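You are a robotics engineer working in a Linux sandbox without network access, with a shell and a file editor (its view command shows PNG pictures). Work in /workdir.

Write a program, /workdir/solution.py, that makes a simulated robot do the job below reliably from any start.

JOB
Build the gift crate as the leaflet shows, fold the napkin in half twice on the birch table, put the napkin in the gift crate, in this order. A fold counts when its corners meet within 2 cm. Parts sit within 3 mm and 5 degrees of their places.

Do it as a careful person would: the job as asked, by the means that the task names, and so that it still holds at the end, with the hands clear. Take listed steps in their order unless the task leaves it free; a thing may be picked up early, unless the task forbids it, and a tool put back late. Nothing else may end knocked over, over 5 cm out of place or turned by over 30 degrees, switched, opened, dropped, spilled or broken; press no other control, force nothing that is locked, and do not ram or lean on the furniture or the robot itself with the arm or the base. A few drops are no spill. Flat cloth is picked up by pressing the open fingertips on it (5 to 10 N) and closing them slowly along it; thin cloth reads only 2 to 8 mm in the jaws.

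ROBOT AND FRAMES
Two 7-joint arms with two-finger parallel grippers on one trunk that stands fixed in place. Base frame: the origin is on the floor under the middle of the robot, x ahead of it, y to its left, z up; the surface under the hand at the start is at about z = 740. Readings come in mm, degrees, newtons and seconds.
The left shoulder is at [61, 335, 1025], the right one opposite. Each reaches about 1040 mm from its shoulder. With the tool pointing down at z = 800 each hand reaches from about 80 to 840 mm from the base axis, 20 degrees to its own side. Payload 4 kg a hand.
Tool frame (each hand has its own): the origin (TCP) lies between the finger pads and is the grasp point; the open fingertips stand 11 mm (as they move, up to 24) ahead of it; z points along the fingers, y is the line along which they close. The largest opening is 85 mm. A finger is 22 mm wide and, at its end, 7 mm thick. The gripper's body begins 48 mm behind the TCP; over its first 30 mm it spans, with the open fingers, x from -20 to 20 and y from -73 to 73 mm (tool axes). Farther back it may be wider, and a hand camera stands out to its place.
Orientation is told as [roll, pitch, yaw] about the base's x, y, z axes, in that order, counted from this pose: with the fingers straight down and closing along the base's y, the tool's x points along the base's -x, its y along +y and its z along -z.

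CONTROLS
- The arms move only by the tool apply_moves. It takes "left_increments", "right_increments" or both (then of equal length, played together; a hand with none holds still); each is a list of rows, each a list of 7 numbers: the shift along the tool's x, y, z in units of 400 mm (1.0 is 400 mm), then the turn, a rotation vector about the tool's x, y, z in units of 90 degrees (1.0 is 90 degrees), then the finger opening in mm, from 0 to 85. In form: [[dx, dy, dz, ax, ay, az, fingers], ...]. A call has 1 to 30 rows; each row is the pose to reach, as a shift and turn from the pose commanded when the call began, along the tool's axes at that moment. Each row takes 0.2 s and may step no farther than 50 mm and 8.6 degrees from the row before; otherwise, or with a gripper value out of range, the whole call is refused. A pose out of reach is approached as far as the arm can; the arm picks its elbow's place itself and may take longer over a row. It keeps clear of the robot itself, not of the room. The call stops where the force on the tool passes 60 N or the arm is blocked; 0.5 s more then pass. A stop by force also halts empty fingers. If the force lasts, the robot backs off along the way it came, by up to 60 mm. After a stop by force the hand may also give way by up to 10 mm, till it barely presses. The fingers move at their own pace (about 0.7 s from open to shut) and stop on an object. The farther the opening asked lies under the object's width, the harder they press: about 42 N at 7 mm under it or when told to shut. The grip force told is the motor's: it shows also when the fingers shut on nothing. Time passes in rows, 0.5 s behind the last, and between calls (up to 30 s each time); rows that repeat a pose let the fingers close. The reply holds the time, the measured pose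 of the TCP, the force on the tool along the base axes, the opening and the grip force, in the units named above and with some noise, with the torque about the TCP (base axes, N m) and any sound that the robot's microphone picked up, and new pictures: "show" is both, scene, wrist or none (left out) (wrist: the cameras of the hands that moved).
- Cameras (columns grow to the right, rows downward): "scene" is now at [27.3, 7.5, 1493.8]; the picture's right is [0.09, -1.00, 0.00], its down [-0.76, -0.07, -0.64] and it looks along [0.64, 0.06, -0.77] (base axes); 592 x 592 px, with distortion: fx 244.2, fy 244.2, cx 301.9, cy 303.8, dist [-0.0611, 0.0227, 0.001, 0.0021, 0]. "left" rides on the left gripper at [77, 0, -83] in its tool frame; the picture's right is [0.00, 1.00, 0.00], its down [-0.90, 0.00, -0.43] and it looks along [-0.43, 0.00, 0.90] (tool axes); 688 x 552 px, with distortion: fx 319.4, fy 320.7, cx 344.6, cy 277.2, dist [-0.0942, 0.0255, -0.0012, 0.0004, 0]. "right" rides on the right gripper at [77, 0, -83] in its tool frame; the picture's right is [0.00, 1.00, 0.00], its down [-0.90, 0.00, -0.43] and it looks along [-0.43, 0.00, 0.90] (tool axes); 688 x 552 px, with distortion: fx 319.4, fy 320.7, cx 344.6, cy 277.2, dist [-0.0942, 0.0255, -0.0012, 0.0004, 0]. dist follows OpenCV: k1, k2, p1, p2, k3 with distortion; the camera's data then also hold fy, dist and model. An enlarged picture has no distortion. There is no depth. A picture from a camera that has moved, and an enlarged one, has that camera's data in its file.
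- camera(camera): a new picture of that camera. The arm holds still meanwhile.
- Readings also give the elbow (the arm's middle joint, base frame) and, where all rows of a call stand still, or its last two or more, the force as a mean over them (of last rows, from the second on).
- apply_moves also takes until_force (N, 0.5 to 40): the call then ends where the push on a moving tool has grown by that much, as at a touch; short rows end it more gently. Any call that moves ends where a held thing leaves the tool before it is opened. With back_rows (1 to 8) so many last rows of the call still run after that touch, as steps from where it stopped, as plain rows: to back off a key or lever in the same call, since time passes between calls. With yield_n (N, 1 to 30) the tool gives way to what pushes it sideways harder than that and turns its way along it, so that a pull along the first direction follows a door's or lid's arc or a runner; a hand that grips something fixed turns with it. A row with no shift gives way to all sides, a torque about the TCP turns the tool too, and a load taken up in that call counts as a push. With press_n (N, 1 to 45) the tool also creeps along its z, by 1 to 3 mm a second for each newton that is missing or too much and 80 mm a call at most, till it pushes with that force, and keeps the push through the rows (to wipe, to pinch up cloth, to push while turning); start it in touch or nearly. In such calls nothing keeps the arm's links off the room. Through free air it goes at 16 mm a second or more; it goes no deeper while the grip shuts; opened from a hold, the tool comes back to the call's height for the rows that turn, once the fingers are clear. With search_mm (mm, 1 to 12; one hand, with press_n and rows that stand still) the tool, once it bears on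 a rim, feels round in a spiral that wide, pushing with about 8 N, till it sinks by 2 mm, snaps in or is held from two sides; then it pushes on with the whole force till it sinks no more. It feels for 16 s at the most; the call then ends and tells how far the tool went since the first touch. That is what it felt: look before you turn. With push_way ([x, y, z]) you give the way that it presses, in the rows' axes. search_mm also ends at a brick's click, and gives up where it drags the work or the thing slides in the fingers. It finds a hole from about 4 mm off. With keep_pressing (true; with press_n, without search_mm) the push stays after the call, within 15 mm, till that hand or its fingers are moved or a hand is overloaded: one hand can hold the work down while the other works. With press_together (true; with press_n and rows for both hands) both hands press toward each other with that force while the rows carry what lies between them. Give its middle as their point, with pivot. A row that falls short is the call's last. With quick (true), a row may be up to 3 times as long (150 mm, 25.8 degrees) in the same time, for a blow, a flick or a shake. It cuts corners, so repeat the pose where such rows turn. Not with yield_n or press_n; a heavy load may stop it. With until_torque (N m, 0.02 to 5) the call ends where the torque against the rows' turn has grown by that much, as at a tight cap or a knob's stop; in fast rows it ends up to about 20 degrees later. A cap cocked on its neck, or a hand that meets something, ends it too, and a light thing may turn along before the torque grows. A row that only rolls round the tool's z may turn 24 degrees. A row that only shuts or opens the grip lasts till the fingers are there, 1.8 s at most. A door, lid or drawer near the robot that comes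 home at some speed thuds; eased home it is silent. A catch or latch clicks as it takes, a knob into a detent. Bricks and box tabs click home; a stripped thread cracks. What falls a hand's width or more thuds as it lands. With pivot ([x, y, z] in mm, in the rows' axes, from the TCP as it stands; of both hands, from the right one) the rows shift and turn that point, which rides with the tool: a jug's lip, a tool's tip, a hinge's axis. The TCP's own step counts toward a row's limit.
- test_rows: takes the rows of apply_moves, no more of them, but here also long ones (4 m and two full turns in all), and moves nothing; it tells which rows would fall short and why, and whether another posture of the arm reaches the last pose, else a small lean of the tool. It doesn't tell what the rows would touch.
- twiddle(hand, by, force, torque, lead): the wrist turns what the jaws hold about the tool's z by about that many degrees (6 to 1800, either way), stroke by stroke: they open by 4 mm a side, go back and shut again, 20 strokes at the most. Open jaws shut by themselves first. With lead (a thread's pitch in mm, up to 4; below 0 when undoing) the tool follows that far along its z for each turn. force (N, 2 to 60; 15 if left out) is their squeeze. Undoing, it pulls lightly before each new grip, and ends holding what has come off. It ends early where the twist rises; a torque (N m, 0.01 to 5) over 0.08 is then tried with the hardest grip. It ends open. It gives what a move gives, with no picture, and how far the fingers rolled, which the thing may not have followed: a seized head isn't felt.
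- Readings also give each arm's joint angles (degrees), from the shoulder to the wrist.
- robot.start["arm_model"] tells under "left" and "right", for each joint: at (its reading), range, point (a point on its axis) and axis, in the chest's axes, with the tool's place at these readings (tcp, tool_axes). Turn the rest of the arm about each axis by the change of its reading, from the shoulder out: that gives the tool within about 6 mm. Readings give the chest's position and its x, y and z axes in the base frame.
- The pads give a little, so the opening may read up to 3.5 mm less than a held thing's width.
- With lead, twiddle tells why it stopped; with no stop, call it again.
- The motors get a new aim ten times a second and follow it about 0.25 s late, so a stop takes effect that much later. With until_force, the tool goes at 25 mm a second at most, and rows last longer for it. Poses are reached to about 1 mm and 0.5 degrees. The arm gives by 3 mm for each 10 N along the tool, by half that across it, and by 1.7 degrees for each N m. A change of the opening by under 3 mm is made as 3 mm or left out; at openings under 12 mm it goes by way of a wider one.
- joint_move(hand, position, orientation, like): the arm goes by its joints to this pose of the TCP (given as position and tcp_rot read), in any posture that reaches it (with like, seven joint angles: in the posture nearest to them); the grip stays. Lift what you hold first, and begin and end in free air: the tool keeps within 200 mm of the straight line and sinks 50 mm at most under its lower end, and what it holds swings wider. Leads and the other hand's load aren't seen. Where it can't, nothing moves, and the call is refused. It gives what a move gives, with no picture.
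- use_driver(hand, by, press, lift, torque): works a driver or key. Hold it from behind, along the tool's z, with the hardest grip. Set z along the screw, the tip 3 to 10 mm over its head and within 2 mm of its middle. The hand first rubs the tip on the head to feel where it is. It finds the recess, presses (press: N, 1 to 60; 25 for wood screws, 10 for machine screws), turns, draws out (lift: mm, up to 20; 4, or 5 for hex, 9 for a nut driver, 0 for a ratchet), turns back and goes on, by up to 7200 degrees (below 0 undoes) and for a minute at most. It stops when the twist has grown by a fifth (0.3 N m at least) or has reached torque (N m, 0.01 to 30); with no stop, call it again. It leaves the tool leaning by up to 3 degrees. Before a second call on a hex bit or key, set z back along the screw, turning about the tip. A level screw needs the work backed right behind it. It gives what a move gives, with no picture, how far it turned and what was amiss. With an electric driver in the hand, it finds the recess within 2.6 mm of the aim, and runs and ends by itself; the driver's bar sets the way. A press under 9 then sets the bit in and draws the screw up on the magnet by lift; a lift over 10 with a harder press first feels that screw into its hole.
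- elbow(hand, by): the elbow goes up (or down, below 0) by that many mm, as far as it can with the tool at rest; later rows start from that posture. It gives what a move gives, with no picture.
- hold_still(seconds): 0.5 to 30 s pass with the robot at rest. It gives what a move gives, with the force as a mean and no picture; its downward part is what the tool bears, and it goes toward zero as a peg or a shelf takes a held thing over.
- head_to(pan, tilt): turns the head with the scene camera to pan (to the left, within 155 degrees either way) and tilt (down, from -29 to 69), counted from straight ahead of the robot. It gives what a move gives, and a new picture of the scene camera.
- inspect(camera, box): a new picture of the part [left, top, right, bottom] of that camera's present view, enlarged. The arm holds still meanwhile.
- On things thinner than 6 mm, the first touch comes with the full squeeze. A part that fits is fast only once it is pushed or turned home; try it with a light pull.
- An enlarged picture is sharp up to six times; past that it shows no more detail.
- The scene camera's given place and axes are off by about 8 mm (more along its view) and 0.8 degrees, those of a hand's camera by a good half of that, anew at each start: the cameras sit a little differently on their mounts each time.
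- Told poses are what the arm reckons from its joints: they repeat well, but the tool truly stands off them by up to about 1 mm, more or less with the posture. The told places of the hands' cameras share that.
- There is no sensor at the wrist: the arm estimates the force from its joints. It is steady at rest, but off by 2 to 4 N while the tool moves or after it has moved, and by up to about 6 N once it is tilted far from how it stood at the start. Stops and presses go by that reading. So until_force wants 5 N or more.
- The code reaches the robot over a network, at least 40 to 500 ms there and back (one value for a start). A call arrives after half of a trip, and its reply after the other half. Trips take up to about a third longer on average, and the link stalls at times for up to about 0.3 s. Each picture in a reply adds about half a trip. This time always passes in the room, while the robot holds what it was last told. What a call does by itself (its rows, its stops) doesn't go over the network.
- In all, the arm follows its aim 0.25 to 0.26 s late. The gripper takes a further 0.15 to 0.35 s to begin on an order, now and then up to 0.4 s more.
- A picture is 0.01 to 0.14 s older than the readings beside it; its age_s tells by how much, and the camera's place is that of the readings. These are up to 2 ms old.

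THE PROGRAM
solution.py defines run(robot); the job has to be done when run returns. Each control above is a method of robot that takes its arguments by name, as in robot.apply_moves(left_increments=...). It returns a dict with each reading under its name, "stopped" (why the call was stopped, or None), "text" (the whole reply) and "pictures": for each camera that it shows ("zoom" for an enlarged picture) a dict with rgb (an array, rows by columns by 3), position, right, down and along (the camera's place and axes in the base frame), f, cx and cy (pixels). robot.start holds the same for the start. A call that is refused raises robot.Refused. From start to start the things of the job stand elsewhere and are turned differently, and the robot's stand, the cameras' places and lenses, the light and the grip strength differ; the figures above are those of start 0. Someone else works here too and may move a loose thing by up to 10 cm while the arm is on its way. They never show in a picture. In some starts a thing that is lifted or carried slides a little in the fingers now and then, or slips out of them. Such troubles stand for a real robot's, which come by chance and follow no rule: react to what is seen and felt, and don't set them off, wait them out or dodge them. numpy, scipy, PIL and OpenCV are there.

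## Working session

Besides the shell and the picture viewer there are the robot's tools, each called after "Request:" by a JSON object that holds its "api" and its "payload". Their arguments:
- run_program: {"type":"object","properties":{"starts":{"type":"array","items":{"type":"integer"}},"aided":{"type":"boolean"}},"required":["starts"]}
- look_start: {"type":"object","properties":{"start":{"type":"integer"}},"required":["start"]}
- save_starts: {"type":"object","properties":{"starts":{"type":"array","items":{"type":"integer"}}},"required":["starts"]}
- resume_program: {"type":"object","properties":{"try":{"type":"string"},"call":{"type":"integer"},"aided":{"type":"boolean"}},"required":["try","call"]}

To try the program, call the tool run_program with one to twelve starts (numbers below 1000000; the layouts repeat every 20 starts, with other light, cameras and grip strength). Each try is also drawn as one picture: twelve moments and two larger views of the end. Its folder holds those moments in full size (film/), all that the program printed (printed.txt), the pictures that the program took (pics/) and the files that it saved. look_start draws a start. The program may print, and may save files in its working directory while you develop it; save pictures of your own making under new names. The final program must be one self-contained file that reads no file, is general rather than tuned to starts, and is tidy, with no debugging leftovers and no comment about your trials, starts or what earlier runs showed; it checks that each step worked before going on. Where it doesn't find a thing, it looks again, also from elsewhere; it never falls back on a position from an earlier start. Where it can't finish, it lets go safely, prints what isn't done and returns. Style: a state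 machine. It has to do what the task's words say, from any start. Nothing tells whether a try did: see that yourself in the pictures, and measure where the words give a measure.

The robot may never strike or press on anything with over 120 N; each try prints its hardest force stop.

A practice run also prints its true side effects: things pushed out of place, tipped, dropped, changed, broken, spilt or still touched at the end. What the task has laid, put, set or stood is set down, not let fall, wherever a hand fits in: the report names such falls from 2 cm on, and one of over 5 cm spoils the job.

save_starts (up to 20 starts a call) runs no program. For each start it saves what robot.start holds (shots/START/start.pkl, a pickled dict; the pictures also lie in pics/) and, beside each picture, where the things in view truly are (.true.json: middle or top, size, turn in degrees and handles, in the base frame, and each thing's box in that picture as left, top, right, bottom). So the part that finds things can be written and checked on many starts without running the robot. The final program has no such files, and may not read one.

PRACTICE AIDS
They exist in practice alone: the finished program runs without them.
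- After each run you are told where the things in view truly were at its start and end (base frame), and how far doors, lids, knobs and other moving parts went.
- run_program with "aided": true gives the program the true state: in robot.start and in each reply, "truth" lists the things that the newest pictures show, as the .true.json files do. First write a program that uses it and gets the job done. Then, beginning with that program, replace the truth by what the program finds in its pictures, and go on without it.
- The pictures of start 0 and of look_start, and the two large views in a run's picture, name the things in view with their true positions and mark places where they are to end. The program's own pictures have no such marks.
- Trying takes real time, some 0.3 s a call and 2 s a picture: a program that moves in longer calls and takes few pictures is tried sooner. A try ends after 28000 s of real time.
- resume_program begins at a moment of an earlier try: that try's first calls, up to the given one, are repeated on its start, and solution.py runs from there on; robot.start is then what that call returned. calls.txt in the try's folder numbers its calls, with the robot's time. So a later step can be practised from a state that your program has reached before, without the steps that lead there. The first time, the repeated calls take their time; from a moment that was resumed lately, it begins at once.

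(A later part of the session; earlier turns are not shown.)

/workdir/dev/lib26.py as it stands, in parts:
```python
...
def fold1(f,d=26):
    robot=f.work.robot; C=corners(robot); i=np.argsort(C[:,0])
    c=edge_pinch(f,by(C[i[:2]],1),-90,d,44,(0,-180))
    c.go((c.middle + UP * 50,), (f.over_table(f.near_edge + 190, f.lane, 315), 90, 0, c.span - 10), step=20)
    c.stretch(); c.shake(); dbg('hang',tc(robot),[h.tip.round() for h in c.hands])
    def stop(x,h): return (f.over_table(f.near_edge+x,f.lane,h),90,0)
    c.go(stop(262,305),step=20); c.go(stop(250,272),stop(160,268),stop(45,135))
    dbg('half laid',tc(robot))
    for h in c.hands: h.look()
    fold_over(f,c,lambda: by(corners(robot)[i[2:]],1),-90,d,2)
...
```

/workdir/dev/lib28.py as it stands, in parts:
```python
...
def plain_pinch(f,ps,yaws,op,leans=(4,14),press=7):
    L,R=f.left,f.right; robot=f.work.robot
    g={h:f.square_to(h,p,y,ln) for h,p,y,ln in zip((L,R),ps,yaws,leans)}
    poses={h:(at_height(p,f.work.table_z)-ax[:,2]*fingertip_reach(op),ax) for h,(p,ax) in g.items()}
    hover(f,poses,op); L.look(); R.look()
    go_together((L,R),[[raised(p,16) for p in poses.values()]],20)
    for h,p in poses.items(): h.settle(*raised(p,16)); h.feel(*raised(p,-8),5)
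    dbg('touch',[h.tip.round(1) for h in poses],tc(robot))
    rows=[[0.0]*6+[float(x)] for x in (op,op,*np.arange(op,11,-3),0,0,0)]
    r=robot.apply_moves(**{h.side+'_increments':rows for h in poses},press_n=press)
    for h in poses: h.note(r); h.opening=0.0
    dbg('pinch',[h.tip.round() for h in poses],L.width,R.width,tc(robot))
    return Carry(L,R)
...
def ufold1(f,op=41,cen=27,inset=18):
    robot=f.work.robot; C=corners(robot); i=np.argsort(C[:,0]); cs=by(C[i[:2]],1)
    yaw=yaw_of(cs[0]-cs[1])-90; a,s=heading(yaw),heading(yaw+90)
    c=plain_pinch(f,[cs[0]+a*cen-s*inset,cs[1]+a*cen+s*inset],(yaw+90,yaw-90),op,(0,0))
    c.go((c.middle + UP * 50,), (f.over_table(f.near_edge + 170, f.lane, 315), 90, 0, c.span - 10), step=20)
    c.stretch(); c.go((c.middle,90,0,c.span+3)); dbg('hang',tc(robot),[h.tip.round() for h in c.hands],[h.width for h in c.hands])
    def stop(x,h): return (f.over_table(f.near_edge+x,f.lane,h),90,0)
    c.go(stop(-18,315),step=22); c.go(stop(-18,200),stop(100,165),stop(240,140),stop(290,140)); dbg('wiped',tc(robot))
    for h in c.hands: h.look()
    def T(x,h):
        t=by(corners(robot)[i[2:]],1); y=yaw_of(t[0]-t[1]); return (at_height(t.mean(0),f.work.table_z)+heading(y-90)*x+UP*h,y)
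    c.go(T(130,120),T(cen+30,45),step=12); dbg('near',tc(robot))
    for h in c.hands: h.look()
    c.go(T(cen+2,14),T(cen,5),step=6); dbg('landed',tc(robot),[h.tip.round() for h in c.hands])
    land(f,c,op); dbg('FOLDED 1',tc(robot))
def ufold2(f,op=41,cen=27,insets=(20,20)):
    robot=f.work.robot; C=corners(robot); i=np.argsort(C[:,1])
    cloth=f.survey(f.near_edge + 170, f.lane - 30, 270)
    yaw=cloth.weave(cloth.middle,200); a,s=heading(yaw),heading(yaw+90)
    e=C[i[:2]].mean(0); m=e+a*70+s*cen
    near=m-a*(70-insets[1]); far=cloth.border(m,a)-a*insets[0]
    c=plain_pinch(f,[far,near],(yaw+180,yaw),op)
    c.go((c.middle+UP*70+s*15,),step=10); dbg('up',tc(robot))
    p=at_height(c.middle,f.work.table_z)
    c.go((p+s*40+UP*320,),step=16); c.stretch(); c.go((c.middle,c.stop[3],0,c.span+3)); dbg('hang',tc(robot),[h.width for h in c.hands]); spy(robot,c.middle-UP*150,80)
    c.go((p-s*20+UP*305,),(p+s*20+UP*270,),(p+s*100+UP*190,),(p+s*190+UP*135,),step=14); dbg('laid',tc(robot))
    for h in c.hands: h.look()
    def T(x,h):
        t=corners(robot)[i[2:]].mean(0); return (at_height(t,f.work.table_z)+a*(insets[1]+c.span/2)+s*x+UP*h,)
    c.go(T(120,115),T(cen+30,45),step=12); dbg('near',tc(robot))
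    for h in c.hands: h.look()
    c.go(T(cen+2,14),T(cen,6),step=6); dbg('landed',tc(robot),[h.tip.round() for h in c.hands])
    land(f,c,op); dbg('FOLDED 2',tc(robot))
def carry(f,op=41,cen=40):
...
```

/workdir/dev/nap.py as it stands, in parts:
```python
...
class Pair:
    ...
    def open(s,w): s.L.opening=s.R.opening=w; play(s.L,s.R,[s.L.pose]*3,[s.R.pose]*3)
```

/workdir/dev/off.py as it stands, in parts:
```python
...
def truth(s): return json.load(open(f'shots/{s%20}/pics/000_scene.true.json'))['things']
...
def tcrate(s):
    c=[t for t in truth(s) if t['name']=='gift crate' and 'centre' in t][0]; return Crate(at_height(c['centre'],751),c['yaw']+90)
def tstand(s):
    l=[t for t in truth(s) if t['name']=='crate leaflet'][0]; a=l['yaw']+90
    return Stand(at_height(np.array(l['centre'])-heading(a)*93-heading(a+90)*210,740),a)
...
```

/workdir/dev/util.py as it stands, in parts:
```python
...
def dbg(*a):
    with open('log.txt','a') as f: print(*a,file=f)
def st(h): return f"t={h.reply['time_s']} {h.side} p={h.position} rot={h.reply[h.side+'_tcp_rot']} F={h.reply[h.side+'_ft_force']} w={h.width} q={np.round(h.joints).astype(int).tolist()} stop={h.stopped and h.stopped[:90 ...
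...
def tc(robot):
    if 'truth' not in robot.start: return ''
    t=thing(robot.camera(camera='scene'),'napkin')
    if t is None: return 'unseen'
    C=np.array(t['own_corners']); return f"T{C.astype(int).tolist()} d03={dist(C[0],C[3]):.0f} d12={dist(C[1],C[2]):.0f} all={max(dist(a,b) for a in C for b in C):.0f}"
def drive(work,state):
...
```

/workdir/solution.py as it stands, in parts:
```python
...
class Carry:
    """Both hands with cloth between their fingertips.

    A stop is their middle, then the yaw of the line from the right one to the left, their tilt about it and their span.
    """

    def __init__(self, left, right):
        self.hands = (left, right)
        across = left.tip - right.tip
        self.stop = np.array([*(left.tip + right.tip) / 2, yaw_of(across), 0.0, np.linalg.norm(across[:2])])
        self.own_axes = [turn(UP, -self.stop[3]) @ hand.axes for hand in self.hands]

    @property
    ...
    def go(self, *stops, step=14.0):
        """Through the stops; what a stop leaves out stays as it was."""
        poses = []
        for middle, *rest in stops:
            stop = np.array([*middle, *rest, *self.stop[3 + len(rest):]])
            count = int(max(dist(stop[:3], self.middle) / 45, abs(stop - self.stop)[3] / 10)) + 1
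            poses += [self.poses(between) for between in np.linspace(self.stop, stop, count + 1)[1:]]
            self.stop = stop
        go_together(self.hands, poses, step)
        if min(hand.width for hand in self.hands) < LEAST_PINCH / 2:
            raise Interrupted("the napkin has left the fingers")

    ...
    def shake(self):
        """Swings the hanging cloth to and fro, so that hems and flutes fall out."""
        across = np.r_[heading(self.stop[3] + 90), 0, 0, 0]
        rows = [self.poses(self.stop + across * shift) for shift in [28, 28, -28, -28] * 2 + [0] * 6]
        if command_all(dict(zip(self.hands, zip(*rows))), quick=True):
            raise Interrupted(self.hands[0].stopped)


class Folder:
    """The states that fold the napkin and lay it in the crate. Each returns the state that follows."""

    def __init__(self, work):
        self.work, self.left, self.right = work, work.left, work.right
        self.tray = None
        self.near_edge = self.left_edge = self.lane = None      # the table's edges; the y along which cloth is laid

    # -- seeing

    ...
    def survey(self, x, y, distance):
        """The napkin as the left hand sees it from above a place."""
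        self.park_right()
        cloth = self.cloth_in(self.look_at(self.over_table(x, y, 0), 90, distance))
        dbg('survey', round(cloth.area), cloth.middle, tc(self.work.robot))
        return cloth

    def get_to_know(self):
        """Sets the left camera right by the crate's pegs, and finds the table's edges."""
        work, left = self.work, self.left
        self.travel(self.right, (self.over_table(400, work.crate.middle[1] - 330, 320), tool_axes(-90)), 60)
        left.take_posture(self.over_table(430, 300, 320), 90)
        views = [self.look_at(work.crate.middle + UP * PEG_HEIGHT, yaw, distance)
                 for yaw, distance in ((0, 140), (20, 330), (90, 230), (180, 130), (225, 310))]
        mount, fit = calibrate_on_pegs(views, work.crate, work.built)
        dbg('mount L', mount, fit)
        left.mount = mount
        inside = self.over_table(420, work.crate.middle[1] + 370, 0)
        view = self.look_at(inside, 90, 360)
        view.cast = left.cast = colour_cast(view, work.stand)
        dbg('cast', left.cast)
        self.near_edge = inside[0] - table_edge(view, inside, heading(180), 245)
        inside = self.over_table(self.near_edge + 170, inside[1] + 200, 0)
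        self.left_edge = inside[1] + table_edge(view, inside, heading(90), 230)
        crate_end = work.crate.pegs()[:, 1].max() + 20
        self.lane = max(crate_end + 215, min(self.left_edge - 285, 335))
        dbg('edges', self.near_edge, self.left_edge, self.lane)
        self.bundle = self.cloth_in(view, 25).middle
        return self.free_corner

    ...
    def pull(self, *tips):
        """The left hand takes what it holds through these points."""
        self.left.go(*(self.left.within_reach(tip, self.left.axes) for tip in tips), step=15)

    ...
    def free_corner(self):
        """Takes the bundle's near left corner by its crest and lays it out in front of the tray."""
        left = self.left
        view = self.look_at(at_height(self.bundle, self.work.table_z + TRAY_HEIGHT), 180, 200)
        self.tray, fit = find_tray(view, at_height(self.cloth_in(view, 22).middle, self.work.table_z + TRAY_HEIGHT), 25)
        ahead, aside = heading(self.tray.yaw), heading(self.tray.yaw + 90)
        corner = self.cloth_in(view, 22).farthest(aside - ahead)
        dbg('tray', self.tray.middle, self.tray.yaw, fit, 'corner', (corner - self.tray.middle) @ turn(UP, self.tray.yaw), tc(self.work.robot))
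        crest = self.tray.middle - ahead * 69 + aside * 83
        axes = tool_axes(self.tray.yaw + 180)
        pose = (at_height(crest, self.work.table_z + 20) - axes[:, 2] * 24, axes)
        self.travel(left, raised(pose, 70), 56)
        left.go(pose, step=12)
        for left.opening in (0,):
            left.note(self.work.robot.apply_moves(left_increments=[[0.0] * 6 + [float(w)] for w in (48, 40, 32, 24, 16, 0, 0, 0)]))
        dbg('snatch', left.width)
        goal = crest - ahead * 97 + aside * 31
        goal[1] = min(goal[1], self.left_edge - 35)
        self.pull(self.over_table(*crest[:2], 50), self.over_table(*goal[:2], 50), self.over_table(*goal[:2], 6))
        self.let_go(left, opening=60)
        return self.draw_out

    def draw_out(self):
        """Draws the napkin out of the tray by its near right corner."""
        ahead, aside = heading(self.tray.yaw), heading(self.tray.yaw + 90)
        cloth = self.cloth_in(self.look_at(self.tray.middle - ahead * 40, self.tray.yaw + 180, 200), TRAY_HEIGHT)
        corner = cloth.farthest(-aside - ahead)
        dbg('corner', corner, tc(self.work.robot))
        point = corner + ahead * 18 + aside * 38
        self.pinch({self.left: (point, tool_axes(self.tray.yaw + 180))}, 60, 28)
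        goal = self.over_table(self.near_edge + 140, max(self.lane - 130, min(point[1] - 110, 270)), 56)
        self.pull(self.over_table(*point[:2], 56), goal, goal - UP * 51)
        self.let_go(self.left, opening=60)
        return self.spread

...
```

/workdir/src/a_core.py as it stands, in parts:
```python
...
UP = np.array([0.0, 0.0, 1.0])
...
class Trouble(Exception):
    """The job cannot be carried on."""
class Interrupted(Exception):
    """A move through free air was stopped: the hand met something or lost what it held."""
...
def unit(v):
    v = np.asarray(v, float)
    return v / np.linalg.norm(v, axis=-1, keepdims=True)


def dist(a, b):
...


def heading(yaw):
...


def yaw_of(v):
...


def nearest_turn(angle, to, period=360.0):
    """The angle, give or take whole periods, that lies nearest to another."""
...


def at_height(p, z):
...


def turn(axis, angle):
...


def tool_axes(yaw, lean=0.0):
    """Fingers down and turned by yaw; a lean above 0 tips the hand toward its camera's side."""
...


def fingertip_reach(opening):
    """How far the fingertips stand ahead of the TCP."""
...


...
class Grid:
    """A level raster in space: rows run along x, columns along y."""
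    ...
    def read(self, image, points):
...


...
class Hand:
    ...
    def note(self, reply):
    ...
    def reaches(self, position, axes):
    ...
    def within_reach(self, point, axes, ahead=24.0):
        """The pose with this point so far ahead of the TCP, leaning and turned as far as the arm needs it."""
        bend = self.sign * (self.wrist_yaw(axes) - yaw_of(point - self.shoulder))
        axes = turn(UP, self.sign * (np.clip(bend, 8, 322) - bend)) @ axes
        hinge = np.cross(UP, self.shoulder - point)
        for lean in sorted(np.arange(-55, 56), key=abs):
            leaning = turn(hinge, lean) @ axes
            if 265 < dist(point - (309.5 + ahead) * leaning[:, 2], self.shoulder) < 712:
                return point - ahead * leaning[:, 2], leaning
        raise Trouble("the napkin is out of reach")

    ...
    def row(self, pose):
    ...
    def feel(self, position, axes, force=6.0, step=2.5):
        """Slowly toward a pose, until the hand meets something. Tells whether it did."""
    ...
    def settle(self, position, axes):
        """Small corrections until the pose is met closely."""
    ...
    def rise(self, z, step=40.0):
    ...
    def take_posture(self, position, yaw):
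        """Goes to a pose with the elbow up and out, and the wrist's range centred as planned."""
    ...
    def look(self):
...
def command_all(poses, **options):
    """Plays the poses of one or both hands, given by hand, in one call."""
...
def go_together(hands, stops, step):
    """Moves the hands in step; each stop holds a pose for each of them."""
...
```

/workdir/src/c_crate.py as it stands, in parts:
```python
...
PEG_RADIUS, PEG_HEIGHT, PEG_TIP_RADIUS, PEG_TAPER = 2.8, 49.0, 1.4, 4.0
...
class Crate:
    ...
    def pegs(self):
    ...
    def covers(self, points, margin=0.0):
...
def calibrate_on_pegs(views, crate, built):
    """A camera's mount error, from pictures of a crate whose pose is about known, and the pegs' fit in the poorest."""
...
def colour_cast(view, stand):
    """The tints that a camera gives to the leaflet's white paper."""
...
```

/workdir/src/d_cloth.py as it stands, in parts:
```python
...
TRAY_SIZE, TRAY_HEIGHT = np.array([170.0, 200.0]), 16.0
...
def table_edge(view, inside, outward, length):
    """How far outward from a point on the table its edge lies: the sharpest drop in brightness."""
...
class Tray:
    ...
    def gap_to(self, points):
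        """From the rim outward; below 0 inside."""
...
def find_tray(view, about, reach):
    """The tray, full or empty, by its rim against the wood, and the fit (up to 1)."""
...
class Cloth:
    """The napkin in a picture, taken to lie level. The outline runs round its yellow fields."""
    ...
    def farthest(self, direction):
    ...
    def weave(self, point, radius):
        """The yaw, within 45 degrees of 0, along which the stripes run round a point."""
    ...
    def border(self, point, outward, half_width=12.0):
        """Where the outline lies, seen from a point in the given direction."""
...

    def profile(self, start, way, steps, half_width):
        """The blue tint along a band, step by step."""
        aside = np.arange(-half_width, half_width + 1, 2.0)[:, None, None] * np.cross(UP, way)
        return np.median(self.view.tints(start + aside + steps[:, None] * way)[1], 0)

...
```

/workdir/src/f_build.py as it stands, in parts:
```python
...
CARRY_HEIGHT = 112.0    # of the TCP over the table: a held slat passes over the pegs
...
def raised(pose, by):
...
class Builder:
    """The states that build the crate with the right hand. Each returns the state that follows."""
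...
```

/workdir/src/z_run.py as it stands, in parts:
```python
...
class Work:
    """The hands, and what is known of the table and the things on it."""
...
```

```bash
cd /workdir; cp -r src keep/src_pre_u; python3 - <<'F'
s=open('src/d_cloth.py').read()
s=s[:s.index('    def profile(self')].rstrip()+'''


def find_corner(view, guess, ways, reach):
    return None
'''
open('src/d_cloth.py','w').write(s)
F
cat > src/g_fold.py <<'F'


# ---------------------------------------------------------------- folding the napkin

PINCH_OPENING = 41.0
LEAST_PINCH = 1.4       # the jaws read at least this much with cloth well between them
CORNER_DEPTH, CORNER_INSET = 24.0, 13.0     # where a single corner is held: from its edge, and along it
END_DEPTH, END_INSET = 30.0, 20.0           # the same for the corners of the folded napkin


class Carry:
    """Both hands with cloth between their fingertips.

    A stop is their middle, then the yaw of the line from the right one to the left, and their span.
    """

    def __init__(self, left, right):
        self.hands = (left, right)
        self.stop = np.hstack(self.between(left.tip, right.tip))
        self.own_axes = [turn(UP, -self.yaw) @ hand.axes for hand in self.hands]

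    @staticmethod
    def between(left, right):
        return (left + right) / 2, yaw_of(left - right), dist(left[:2], right[:2])

    @property
    def middle(self):
        return self.stop[:3]

    @property
    def yaw(self):
        return self.stop[3]

    @property
    def span(self):
        return self.stop[4]

    def poses(self, stop):
        yaw, span = stop[3:]
        return [hand.within_reach(stop[:3] + heading(yaw) * hand.sign * span / 2, turn(UP, yaw) @ axes)
                for hand, axes in zip(self.hands, self.own_axes)]

    def go(self, *stops, step=14.0):
        """Through the stops; what a stop leaves out stays as it was."""
        poses = []
        for middle, *rest in stops:
            stop = np.array([*middle, *rest, *self.stop[3 + len(rest):]])
            count = int(max(dist(stop[:3], self.middle) / 45, abs(stop[3] - self.yaw) / 10)) + 1
            poses += [self.poses(between) for between in np.linspace(self.stop, stop, count + 1)[1:]]
            self.stop = stop
        go_together(self.hands, poses, step)
        if min(hand.width for hand in self.hands) < LEAST_PINCH / 2:
            raise Interrupted("the napkin has left the fingers")

    def stretch(self):
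        """Draws the hands apart until the cloth between them is taut."""
        for _ in range(6):
            rows = [self.poses(self.stop + [0, 0, 0, 0, more]) for more in np.arange(4, 64, 4)]
            taut = command_all(dict(zip(self.hands, zip(*rows))), until_force=7)
            self.stop[4] = dist(*(hand.tip for hand in self.hands))
            if taut or self.span > 430:
                break
        dbg('taut', round(self.span), [h.width for h in self.hands])
        self.go((self.middle, self.yaw, self.span - 2))

    def shake(self):
        """Swings the hanging cloth to and fro, so that hems and flutes fall out."""
        across = np.r_[heading(self.yaw + 90), 0, 0]
        rows = [self.poses(self.stop + across * shift) for shift in [28, 28, -28, -28] * 2 + [0] * 6]
        if command_all(dict(zip(self.hands, zip(*rows))), quick=True):
            raise Interrupted(self.hands[0].stopped)


class Folder:
    """The states that fold the napkin and lay it in the crate. Each returns the state that follows."""

    def __init__(self, work):
        self.work, self.left, self.right = work, work.left, work.right
        self.hands = (self.left, self.right)
        self.near_edge = self.left_edge = self.lane = None      # the table's edges; the y along which cloth is laid
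        self.tray = self.bundle = self.carry = None
        self.corners = None     # the two that matter next, the left hand's first

    # -- seeing

    def over_table(self, x, y, height):
        return np.array([x, y, self.work.table_z + height])

    def in_lane(self, from_edge, height):
        return self.over_table(self.near_edge + from_edge, self.lane, height)

    def travel(self, hand, pose, opening=None):
        self.work.travel(hand, pose, self.work.table_z + CARRY_HEIGHT, opening)

    def park_right(self):
        self.travel(self.right, (self.over_table(400, self.work.crate.middle[1] - 60, 280), tool_axes(-90)), 60)

    def look_at(self, point, yaw, distance):
        self.travel(self.left, self.left.within_reach(point, tool_axes(yaw), distance), 85)
        return self.left.look()

    def cloth_in(self, view, height=2.0):
        work = self.work
        grid = Grid((self.near_edge - 30, work.crate.middle[1]), (self.near_edge + 600, self.left_edge + 30),
                    work.table_z + height, 1.0)
        return Cloth(view, grid, ~work.crate.covers(grid.points) & (work.stand.gap_to(grid.points) > 0))

    def survey(self, point, distance):
        """The napkin as the left hand sees it from above a place."""
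        self.park_right()
        cloth = self.cloth_in(self.look_at(point - [0, 30, 0], 90, distance))
        dbg('survey', round(cloth.area), cloth.middle, tc(self.work.robot))
        return cloth

    def see_corners(self, guesses, inward, reach):
        """Each hand looks for its corner of one edge; the cloth lies inward (1 or -1) of the line between them."""
        yaw = yaw_of(guesses[0] - guesses[1])
        found = [find_corner(hand.look(), guess, (-hand.sign * heading(yaw), heading(yaw - 90 * inward)), reach)
                 for hand, guess in zip(self.hands, guesses)]
        return None if any(corner is None for corner in found) else np.array(found)

    # -- handling

    def inside(self, corners, inward, depth, inset):
        """The points so far from an edge and from its two corners."""
        yaw = yaw_of(corners[0] - corners[1])
        return [at_height(corner, self.work.table_z) + heading(yaw - 90 * inward) * depth - heading(yaw) * hand.sign * inset
                for hand, corner in zip(self.hands, corners)]

    def on_table(self, hand, point, yaw, lean, opening):
        """The pose with the open fingertips on the table; the hand leans otherwise than asked if the arm needs it."""
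        for change in sorted(range(-30, 31, 2), key=abs):
            axes = tool_axes(yaw, lean + change)
            pose = (at_height(point, self.work.table_z) - axes[:, 2] * fingertip_reach(opening), axes)
            if hand.reaches(*pose):
                return pose
        raise Trouble("the napkin is out of reach")

    def grasps(self, points, opening):
        """Poses that shut across the line between two points. Close together, the hands turn their cameras outward."""
        _, yaw, span = Carry.between(*points)
        turns, leans = ((0, -180), (0, 0)) if span > 190 else ((180, 0), (4, 14))
        return {hand: self.on_table(hand, point, yaw + own, lean, opening)
                for hand, point, own, lean in zip(self.hands, points, turns, leans)}

    def hover(self, poses, opening, height=60.0):
        """Brings the open hands over their poses, each from its own side."""
        room = max(0.0, 300 - (poses[self.left][0][1] - poses[self.right][0][1])) / 2
        for hand, (position, axes) in poses.items():
            beside = at_height(position, self.work.table_z + CARRY_HEIGHT) + [0, hand.sign * room, 0]
            self.travel(hand, hand.within_reach(beside, axes, 0), opening)
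        go_together(self.hands, [[raised(pose, height) for pose in poses.values()]], 25)

    def pinch(self, poses, height=14.0, still=np.zeros(3)):
        """Presses the open fingertips on the cloth and shuts them along it. Tells whether all hands hold it.

        The fingers on the side that still points to stay where they are.
        """
        go_together(list(poses), [[raised(pose, height) for pose in poses.values()]], 20)
        rows = {}
        for hand, pose in poses.items():
            hand.settle(*raised(pose, height))
            hand.feel(*raised(pose, -8), 5)
            opening, rows[hand.side + "_increments"] = hand.opening, []
            for hand.opening in (opening, *np.arange(opening, 11, -3), 0.0, 0.0, 0.0):
                rows[hand.side + "_increments"].append(
                    hand.row((hand.position + still * (opening - hand.opening) / 2, hand.axes)))
        dbg('touch', [h.tip.round() for h in poses])
        reply = self.work.robot.apply_moves(**rows, press_n=7)
        for hand in poses:
            hand.note(reply)
        dbg('pinch', [h.width for h in poses], tc(self.work.robot))
        return all(hand.width >= LEAST_PINCH for hand in poses)

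    def let_go(self, *hands, opening=40.0):
        for hand in hands:
            hand.opening = opening
        command_all({hand: [hand.pose] * 3 for hand in hands})
        go_together(hands, [[hand.within_reach(hand.tip + UP * 90, hand.axes) for hand in hands]], 18)

    def smooth_out(self):
        """Sets the pinched cloth down and opens the fingers along it, so that the pleat between them flattens."""
        for hand in self.hands:
            hand.feel(*raised(hand.pose, -10), 5)
        rows = [[0.0] * 6 + [float(width)] for width in (0, 0, *np.arange(11, PINCH_OPENING + 1, 3), PINCH_OPENING)]
        reply = self.work.robot.apply_moves(left_increments=rows, right_increments=rows, press_n=5)
        for hand in self.hands:
            hand.note(reply)
            hand.opening = PINCH_OPENING
        self.let_go(*self.hands, opening=PINCH_OPENING)

    def stroke_corners_out(self, outward):
        """Lets the held corners go and strokes their hems, which the pinch has turned back, outward."""
        held = [(hand.tip, hand.axes) for hand in self.hands]

        def poses(ahead, height):
            return [hand.within_reach(tip + outward * ahead + UP * (height + 13 * abs(axes[2, 1])), axes)
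                    for hand, (tip, axes) in zip(self.hands, held)]

        for hand in self.hands:
            hand.opening = 26.0
        rows = [poses(0, 0), poses(5, 0), poses(10, 0), poses(13, 0), poses(13, 0), poses(13, 6), poses(13, 12)]
        command_all(dict(zip(self.hands, zip(*rows))))
        dbg('opened', tc(self.work.robot))
        go_together(self.hands, [poses(24, 12), poses(35, 4)], 4)
        for hand in self.hands:
            hand.feel(hand.position + outward * 3 - UP * 14, hand.axes, 5)
        dbg('pressed', tc(self.work.robot))
        go_together(self.hands, [poses(35, 80)], 12)

    def pull(self, *tips):
        """The left hand takes what it holds through these points."""
        self.left.go(*(self.left.within_reach(tip, self.left.axes) for tip in tips), step=15)

    def lift_and_stretch(self, height):
        self.carry = carry = Carry(*self.hands)
        carry.go((carry.middle + UP * 50,), (self.in_lane(170, height), 90, carry.span - 12), step=20)
        carry.stretch()
        carry.shake()

    def along_lane(self, *stops, step=14.0):
        """Carries the cloth through stops that are given from the table's edge and over its top."""
        self.carry.go(*((self.in_lane(*stop), 90) for stop in stops), step=step)

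    def over_corners(self, inward, inset, *stops, step):
        """Carries the held edge through stops that are given from the lying edge and over the table."""
        lying = [self.inside(self.corners, inward, depth, inset) for depth, _ in stops]
        span = self.carry.span
        self.carry.go(*((middle + UP * height, yaw, min(span, own_span)) for (middle, yaw, own_span), (_, height)
                        in zip((Carry.between(*points) for points in lying), stops)), step=step)

    # -- states: out of the tray

    def get_to_know(self):
        """Sets the left camera right by the crate's pegs, and finds the table's edges."""
        work, left = self.work, self.left
        self.travel(self.right, (self.over_table(400, work.crate.middle[1] - 330, 320), tool_axes(-90)), 60)
        left.take_posture(self.over_table(430, 300, 320), 90)
        views = [self.look_at(work.crate.middle + UP * PEG_HEIGHT, yaw, distance)
                 for yaw, distance in ((0, 140), (20, 330), (90, 230), (180, 130), (225, 310))]
        mount, fit = calibrate_on_pegs(views, work.crate, work.built)
        dbg('mount L', mount, fit)
        left.mount = mount
        inside = self.over_table(420, work.crate.middle[1] + 370, 0)
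        view = self.look_at(inside, 90, 360)
        view.cast = left.cast = colour_cast(view, work.stand)
        dbg('cast', left.cast)
        self.near_edge = inside[0] - table_edge(view, inside, heading(180), 245)
        inside = self.over_table(self.near_edge + 170, inside[1] + 200, 0)
        self.left_edge = inside[1] + table_edge(view, inside, heading(90), 230)
        crate_end = work.crate.pegs()[:, 1].max() + 20
        self.lane = max(crate_end + 215, min(self.left_edge - 285, 335))
        dbg('edges', self.near_edge, self.left_edge, self.lane)
        self.bundle = self.cloth_in(view, 25).middle
        return self.free_corner

    def free_corner(self):
        """Takes the bundle's near left corner by its crest and lays it out in front of the tray."""
        left = self.left
        view = self.look_at(at_height(self.bundle, self.work.table_z + TRAY_HEIGHT), 180, 200)
        self.tray, fit = find_tray(view, at_height(self.cloth_in(view, 22).middle, self.work.table_z + TRAY_HEIGHT), 25)
        ahead, aside = heading(self.tray.yaw), heading(self.tray.yaw + 90)
        dbg('tray', self.tray.middle, self.tray.yaw, fit)
        crest = self.tray.middle - ahead * 69 + aside * 83
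        axes = tool_axes(self.tray.yaw + 180)
        pose = (at_height(crest, self.work.table_z + 20) - axes[:, 2] * 24, axes)
        self.travel(left, raised(pose, 70), 56)
        left.go(pose, step=12)
        left.opening = 0.0
        left.note(self.work.robot.apply_moves(left_increments=[[0.0] * 6 + [float(w)] for w in (48, 40, 32, 24, 16, 0, 0, 0)]))
        dbg('snatch', left.width)
        goal = crest - ahead * 97 + aside * 31
        goal[1] = min(goal[1], self.left_edge - 35)
        self.pull(self.over_table(*crest[:2], 50), self.over_table(*goal[:2], 50), self.over_table(*goal[:2], 6))
        self.let_go(left, opening=60)
        return self.draw_out

    def draw_out(self):
        """Draws the napkin out of the tray by its near right corner."""
        left = self.left
        ahead, aside = heading(self.tray.yaw), heading(self.tray.yaw + 90)
        cloth = self.cloth_in(self.look_at(self.tray.middle - ahead * 40, self.tray.yaw + 180, 200), TRAY_HEIGHT)
        point = cloth.farthest(-aside - ahead) + ahead * 18 + aside * 38
        pose = self.on_table(left, point, self.tray.yaw + 180, 0, 60)
        self.travel(left, raised(pose, 80), 60)
        self.pinch({left: pose}, 28)
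        goal = self.over_table(self.near_edge + 140, max(self.lane - 130, min(point[1] - 110, 270)), 56)
        self.pull(self.over_table(*point[:2], 56), goal, goal - UP * 51)
        self.let_go(left, opening=60)
        return self.spread

    def spread(self):
        """Lifts the napkin near two corners, stretches it and draws it over the table's edge, which smooths it."""
        cloth = self.survey(self.in_lane(200, 0), 330)
        corners = [cloth.farthest(heading(135)), cloth.farthest(heading(225))]
        aside = unit(corners[0] - corners[1])
        points = [cloth.border(point, aside * hand.sign, 20) - aside * hand.sign * 14
                  for hand, point in zip(self.hands, self.inside(corners, 1, 55, 40))]
        poses = self.grasps(points, 56)
        self.hover(poses, 56)
        self.pinch(poses, 20)
        self.lift_and_stretch(290)
        dbg('hang', tc(self.work.robot), [h.tip.round() for h in self.hands])
        self.along_lane((-18, 270), step=22)
        self.along_lane((-18, 210), (60, 190), (240, 32), (265, 10))
        self.let_go(*self.hands)
        return self.take_corners

    # -- states: the first fold

    def take_corners(self):
        """Takes the two near corners, each between a finger on the cloth and a finger on the bare table."""
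        cloth = self.survey(self.in_lane(170, 0), 290)
        corners = [cloth.farthest(heading(135)), cloth.farthest(heading(225))]
        self.hover(self.grasps(self.inside(corners, 1, 2, CORNER_INSET), 44), 44)
        corners = self.see_corners(corners, 1, 30)
        if corners is None or not 295 < dist(*corners) < 330:
            return self.spread
        self.pinch(self.grasps(self.inside(corners, 1, CORNER_DEPTH - 22, CORNER_INSET), 44),
                   still=heading(yaw_of(corners[0] - corners[1]) - 90))
        self.lift_and_stretch(315)
        return self.lay_half

    def lay_half(self):
        """Smooths the hanging napkin over the table's edge, then lays its lower half down, free edge away."""
        self.along_lane((-18, 315), step=22)
        self.along_lane((-18, 200), (100, 170), (250, 150))
        self.along_lane((262, 310), step=20)
        self.along_lane((262, 290), (215, 235), (130, 170), (25, 155))
        dbg('half laid', tc(self.work.robot))
        self.corners = self.see_corners([self.in_lane(215, 2) + [0, side * 157, 0] for side in (1, -1)], -1, 50)
        if self.corners is None:
            raise Trouble("no corners")
        return self.close_half

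    def close_half(self):
        """Brings the held corners onto the lying ones."""
        self.over_corners(-1, 11, (160, 136 + LIFT), (115, 95 + LIFT), (72, 48 + LIFT), step=12)
        dbg('near', tc(self.work.robot))
        corners = self.see_corners(self.corners, -1, 25)
        if corners is not None:
            self.corners = corners
        self.over_corners(-1, 11, (36, 16 + LIFT / 2), (22, 4), step=6)
        dbg('landed', tc(self.work.robot), [h.tip.round() for h in self.hands])
        self.stroke_corners_out(heading(self.carry.yaw - 90))
        dbg('FOLDED 1', tc(self.work.robot))
        return self.take_end

    # -- states: the second fold

    def take_right_edge(self, cloth, depth):
        yaw = cloth.weave(cloth.middle, 200)
        corners = [cloth.farthest(heading(yaw - 45)), cloth.farthest(heading(yaw - 135))]
        self.hover(self.grasps(self.inside(corners, -1, depth, END_INSET), PINCH_OPENING), PINCH_OPENING)
        corners = self.see_corners(corners, -1, 30)
        if corners is None:
            raise Trouble("no corners")
        self.pinch(self.grasps(self.inside(corners, -1, depth, END_INSET), PINCH_OPENING))
        self.carry = Carry(*self.hands)

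    def take_end(self):
        """Pinches both layers near the half's right end and lifts it clear of the table."""
        self.take_right_edge(self.survey(self.in_lane(150, 0), 270), END_DEPTH)
        carry = self.carry
        carry.go((carry.middle + heading(carry.yaw + 90) * 15 + UP * 70,), step=10)
        dbg('up', tc(self.work.robot))
        return self.lay_quarter

    def lay_quarter(self):
        """Lays the lower end of the hanging half down, free edge to the right."""
        carry = self.carry

        def stop(to_left, height):
            return self.in_lane(150, height) + [0, to_left - 150, 0], 0

        carry.go(stop(30, 315), step=16)
        carry.stretch()
        dbg('hang', tc(self.work.robot))
        carry.go(stop(-10, 300), stop(0, 275), stop(75, 195), stop(185, 140))
        dbg('laid', tc(self.work.robot))
        self.corners = self.see_corners([self.in_lane(150 + side * 78, 2) - [0, 120, 0] for side in (1, -1)], -1, 60)
        if self.corners is None:
            raise Trouble("no corners")
        return self.close_quarter

    def close_quarter(self):
        """Brings the held end onto the lying one; its hem meets it first and is laid down backward."""
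        self.over_corners(-1, END_INSET, (130, 125), (60, 62), step=12)
        dbg('near', tc(self.work.robot))
        corners = self.see_corners(self.corners, -1, 25)
        if corners is not None:
            self.corners = corners
        self.over_corners(-1, END_INSET, (14, 26), (12, 17), (END_DEPTH - 6, 6), step=6)
        dbg('landed', tc(self.work.robot), [h.tip.round() for h in self.hands])
        self.smooth_out()
        dbg('FOLDED 2', tc(self.work.robot))
        return self.take_quarter

    # -- states: into the crate

    def take_quarter(self):
        """Pinches all layers near the corners, which keeps them together."""
        self.take_right_edge(self.survey(self.carry.middle + [0, 40, 0], 220), 36)
        carry = self.carry
        inward = heading(carry.yaw + 90)
        carry.go((carry.middle + inward * 10 + UP * 40,), (carry.middle + inward * 50 + UP * 150,), step=12)
        dbg('hang', tc(self.work.robot), [h.width for h in self.hands])
        return self.put_in_crate

    def put_in_crate(self):
        """Lowers the hanging quarter beside the left wall and lays it down across the floor."""
        carry, crate = self.carry, self.work.crate
        yaw = nearest_turn(crate.yaw, 0, 90)

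        def stop(to_right, height):
            return crate.middle + heading(yaw - 90) * to_right + UP * height, yaw

        carry.go((at_height(carry.middle, crate.middle[2] + 200),), stop(-65, 200), step=20)
        dbg('over', tc(self.work.robot))
        carry.go(stop(-72, 125), stop(-65, 100), stop(25, 40), stop(56, 28), stop(44, 8), step=10)
        dbg('down', tc(self.work.robot), crate.middle)
        self.smooth_out()
        dbg('IN', tc(self.work.robot))
        self.park_right()
        self.look_at(crate.middle, 0, 200)
        return None

    def recover(self):
        dbg(st(self.left)); dbg(st(self.right))
        raise Trouble("stopped")
LIFT=15
F
cat > dev/e29.py <<'F'
import pickle
NS=[0]
def dump(kind,**k):
    NS[0]+=1; pickle.dump(k,open(f'{kind}{NS[0]:02d}.pkl','wb'))
def see_true(self,guesses,inward,reach):
    robot=self.work.robot; C=corners(robot); yaw=yaw_of(guesses[0]-guesses[1]); out=[]
    low=C[C[:,2]<765]
    for h,g in zip(self.hands,guesses):
        v=h.look(); ways=(-h.sign*heading(yaw),heading(yaw-90*inward))
        near=[c for c in low if dist(c[:2],g[:2])<reach+25]
        dump('corner',picture=v.picture,mount=h.mount,cast=h.cast,guess=g,ways=ways,reach=reach,C=C,state=sys._getframe(1).f_code.co_name,side=h.side,z=self.work.table_z)
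        if abs(yaw)<45 and h is self.right:
            cl=Cloth(v,Grid(out[0]-[260,140,0],out[0]+[40,140,0],self.work.table_z+3,1.0),True)
            y=cl.weave(out[0]-[80,-30,0],70); p=cl.border(out[0]-heading(y)*80+heading(y+90)*20,-heading(y))-heading(y+90)*20
            out.append(at_height(p,self.work.table_z+2)); continue
        if not near: dbg('no true corner',g,C); return None
        near=np.array(near); out.append(at_height(sum(w*(near@w).min() for w in ways),self.work.table_z+2))
    dbg('corners',np.array(out)[:,:2].round().tolist())
    return np.array(out)
import sys
Folder.see_corners=see_true
def run(robot):
    global LIFT
    LIFT=(0,15,28)[int(abs(robot.start['left_position'][0])*10)%3]; dbg('LIFT',LIFT)
    work = Work(robot); L,R=work.left,work.right; work.built=0
    b = Builder(work, None)
    L.rise(1060); L.go((np.array([400, 420, 1080.0]), tool_axes(40)))
    R.rise(1060); R.take_posture(np.array([450, -380, 1060.0]), -90)
    b.get_to_know()
    drive(work,Folder(work).get_to_know)
F
bash dev/mk e29; python3 - <<'F'
exec(open('/workdir/dev/off.py').read())
for s in range(20):
    T=truth(s); g=lambda n:[t for t in T if t['name']==n]
    tb=g('birch table')[0]; c=tcrate(s); n=g('napkin')
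    print(s,tb.get('top',tb.get('centre')),'crate',c.middle[:2],round(c.yaw),'nap',n and np.round(n[0]['centre'][:2]),'stand',tstand(s).corner[:2].round())
F
```

```text
0 [548.0, 50.0, 740.0] crate [453. -53.] -12 nap [671. 378.] stand [ 628. -201.]
1 [498.0, 100.0, 740.0] crate [400. -20.] 17 nap [614. 462.] stand [ 572. -172.]
2 [498.0, 100.0, 740.0] crate [412. -24.] -12 nap [661. 436.] stand [ 583. -155.]
3 [498.0, 0.0, 740.0] crate [ 391. -134.] 6 nap [671. 365.] stand [ 556. -258.]
4 [498.0, 0.0, 740.0] crate [ 381. -111.] -16 nap [589. 286.] stand [ 587. -261.]
5 [498.0, 0.0, 740.0] crate [ 404. -109.] 5 nap [629. 319.] stand [ 568. -270.]
6 [498.0, -50.0, 740.0] crate [ 388. -170.] -20 nap [656. 244.] stand [ 588. -305.]
7 [498.0, -50.0, 740.0] crate [ 413. -169.] -10 nap [675. 279.] stand [ 570. -304.]
8 [498.0, 100.0, 740.0] crate [404. -46.] -2 nap [657. 411.] stand [ 569. -148.]
9 [548.0, -50.0, 740.0] crate [ 464. -178.] -6 nap [674. 353.] stand [ 625. -304.]
10 [498.0, -50.0, 740.0] crate [ 420. -177.] -8 nap [659. 277.] stand [ 586. -310.]
11 [548.0, -50.0, 740.0] crate [ 453. -188.] -4 nap [658. 317.] stand [ 609. -320.]
12 [548.0, -50.0, 740.0] crate [ 473. -202.] 3 nap [661. 291.] stand [ 623. -303.]
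13 [548.0, 50.0, 740.0] crate [437. -53.] -2 nap [700. 406.] stand [ 610. -201.]
14 [598.0, -50.0, 740.0] crate [ 502. -185.] 10 nap [757. 267.] stand [ 669. -313.]
15 [548.0, 100.0, 740.0] crate [433. -24.] 4 nap [700. 444.] stand [ 633. -165.]
16 [498.0, -50.0, 740.0] crate [ 396. -196.] 4 nap [638. 325.] stand [ 550. -300.]
17 [498.0, 0.0, 740.0] crate [ 406. -103.] -3 nap [630. 402.] stand [ 557. -256.]
18 [598.0, -50.0, 740.0] crate [ 508. -194.] -4 nap [756. 280.] stand [ 659. -305.]
19 [548.0, 50.0, 740.0] crate [451. -59.] 13 nap [723. 342.] stand [ 631. -218.]
```

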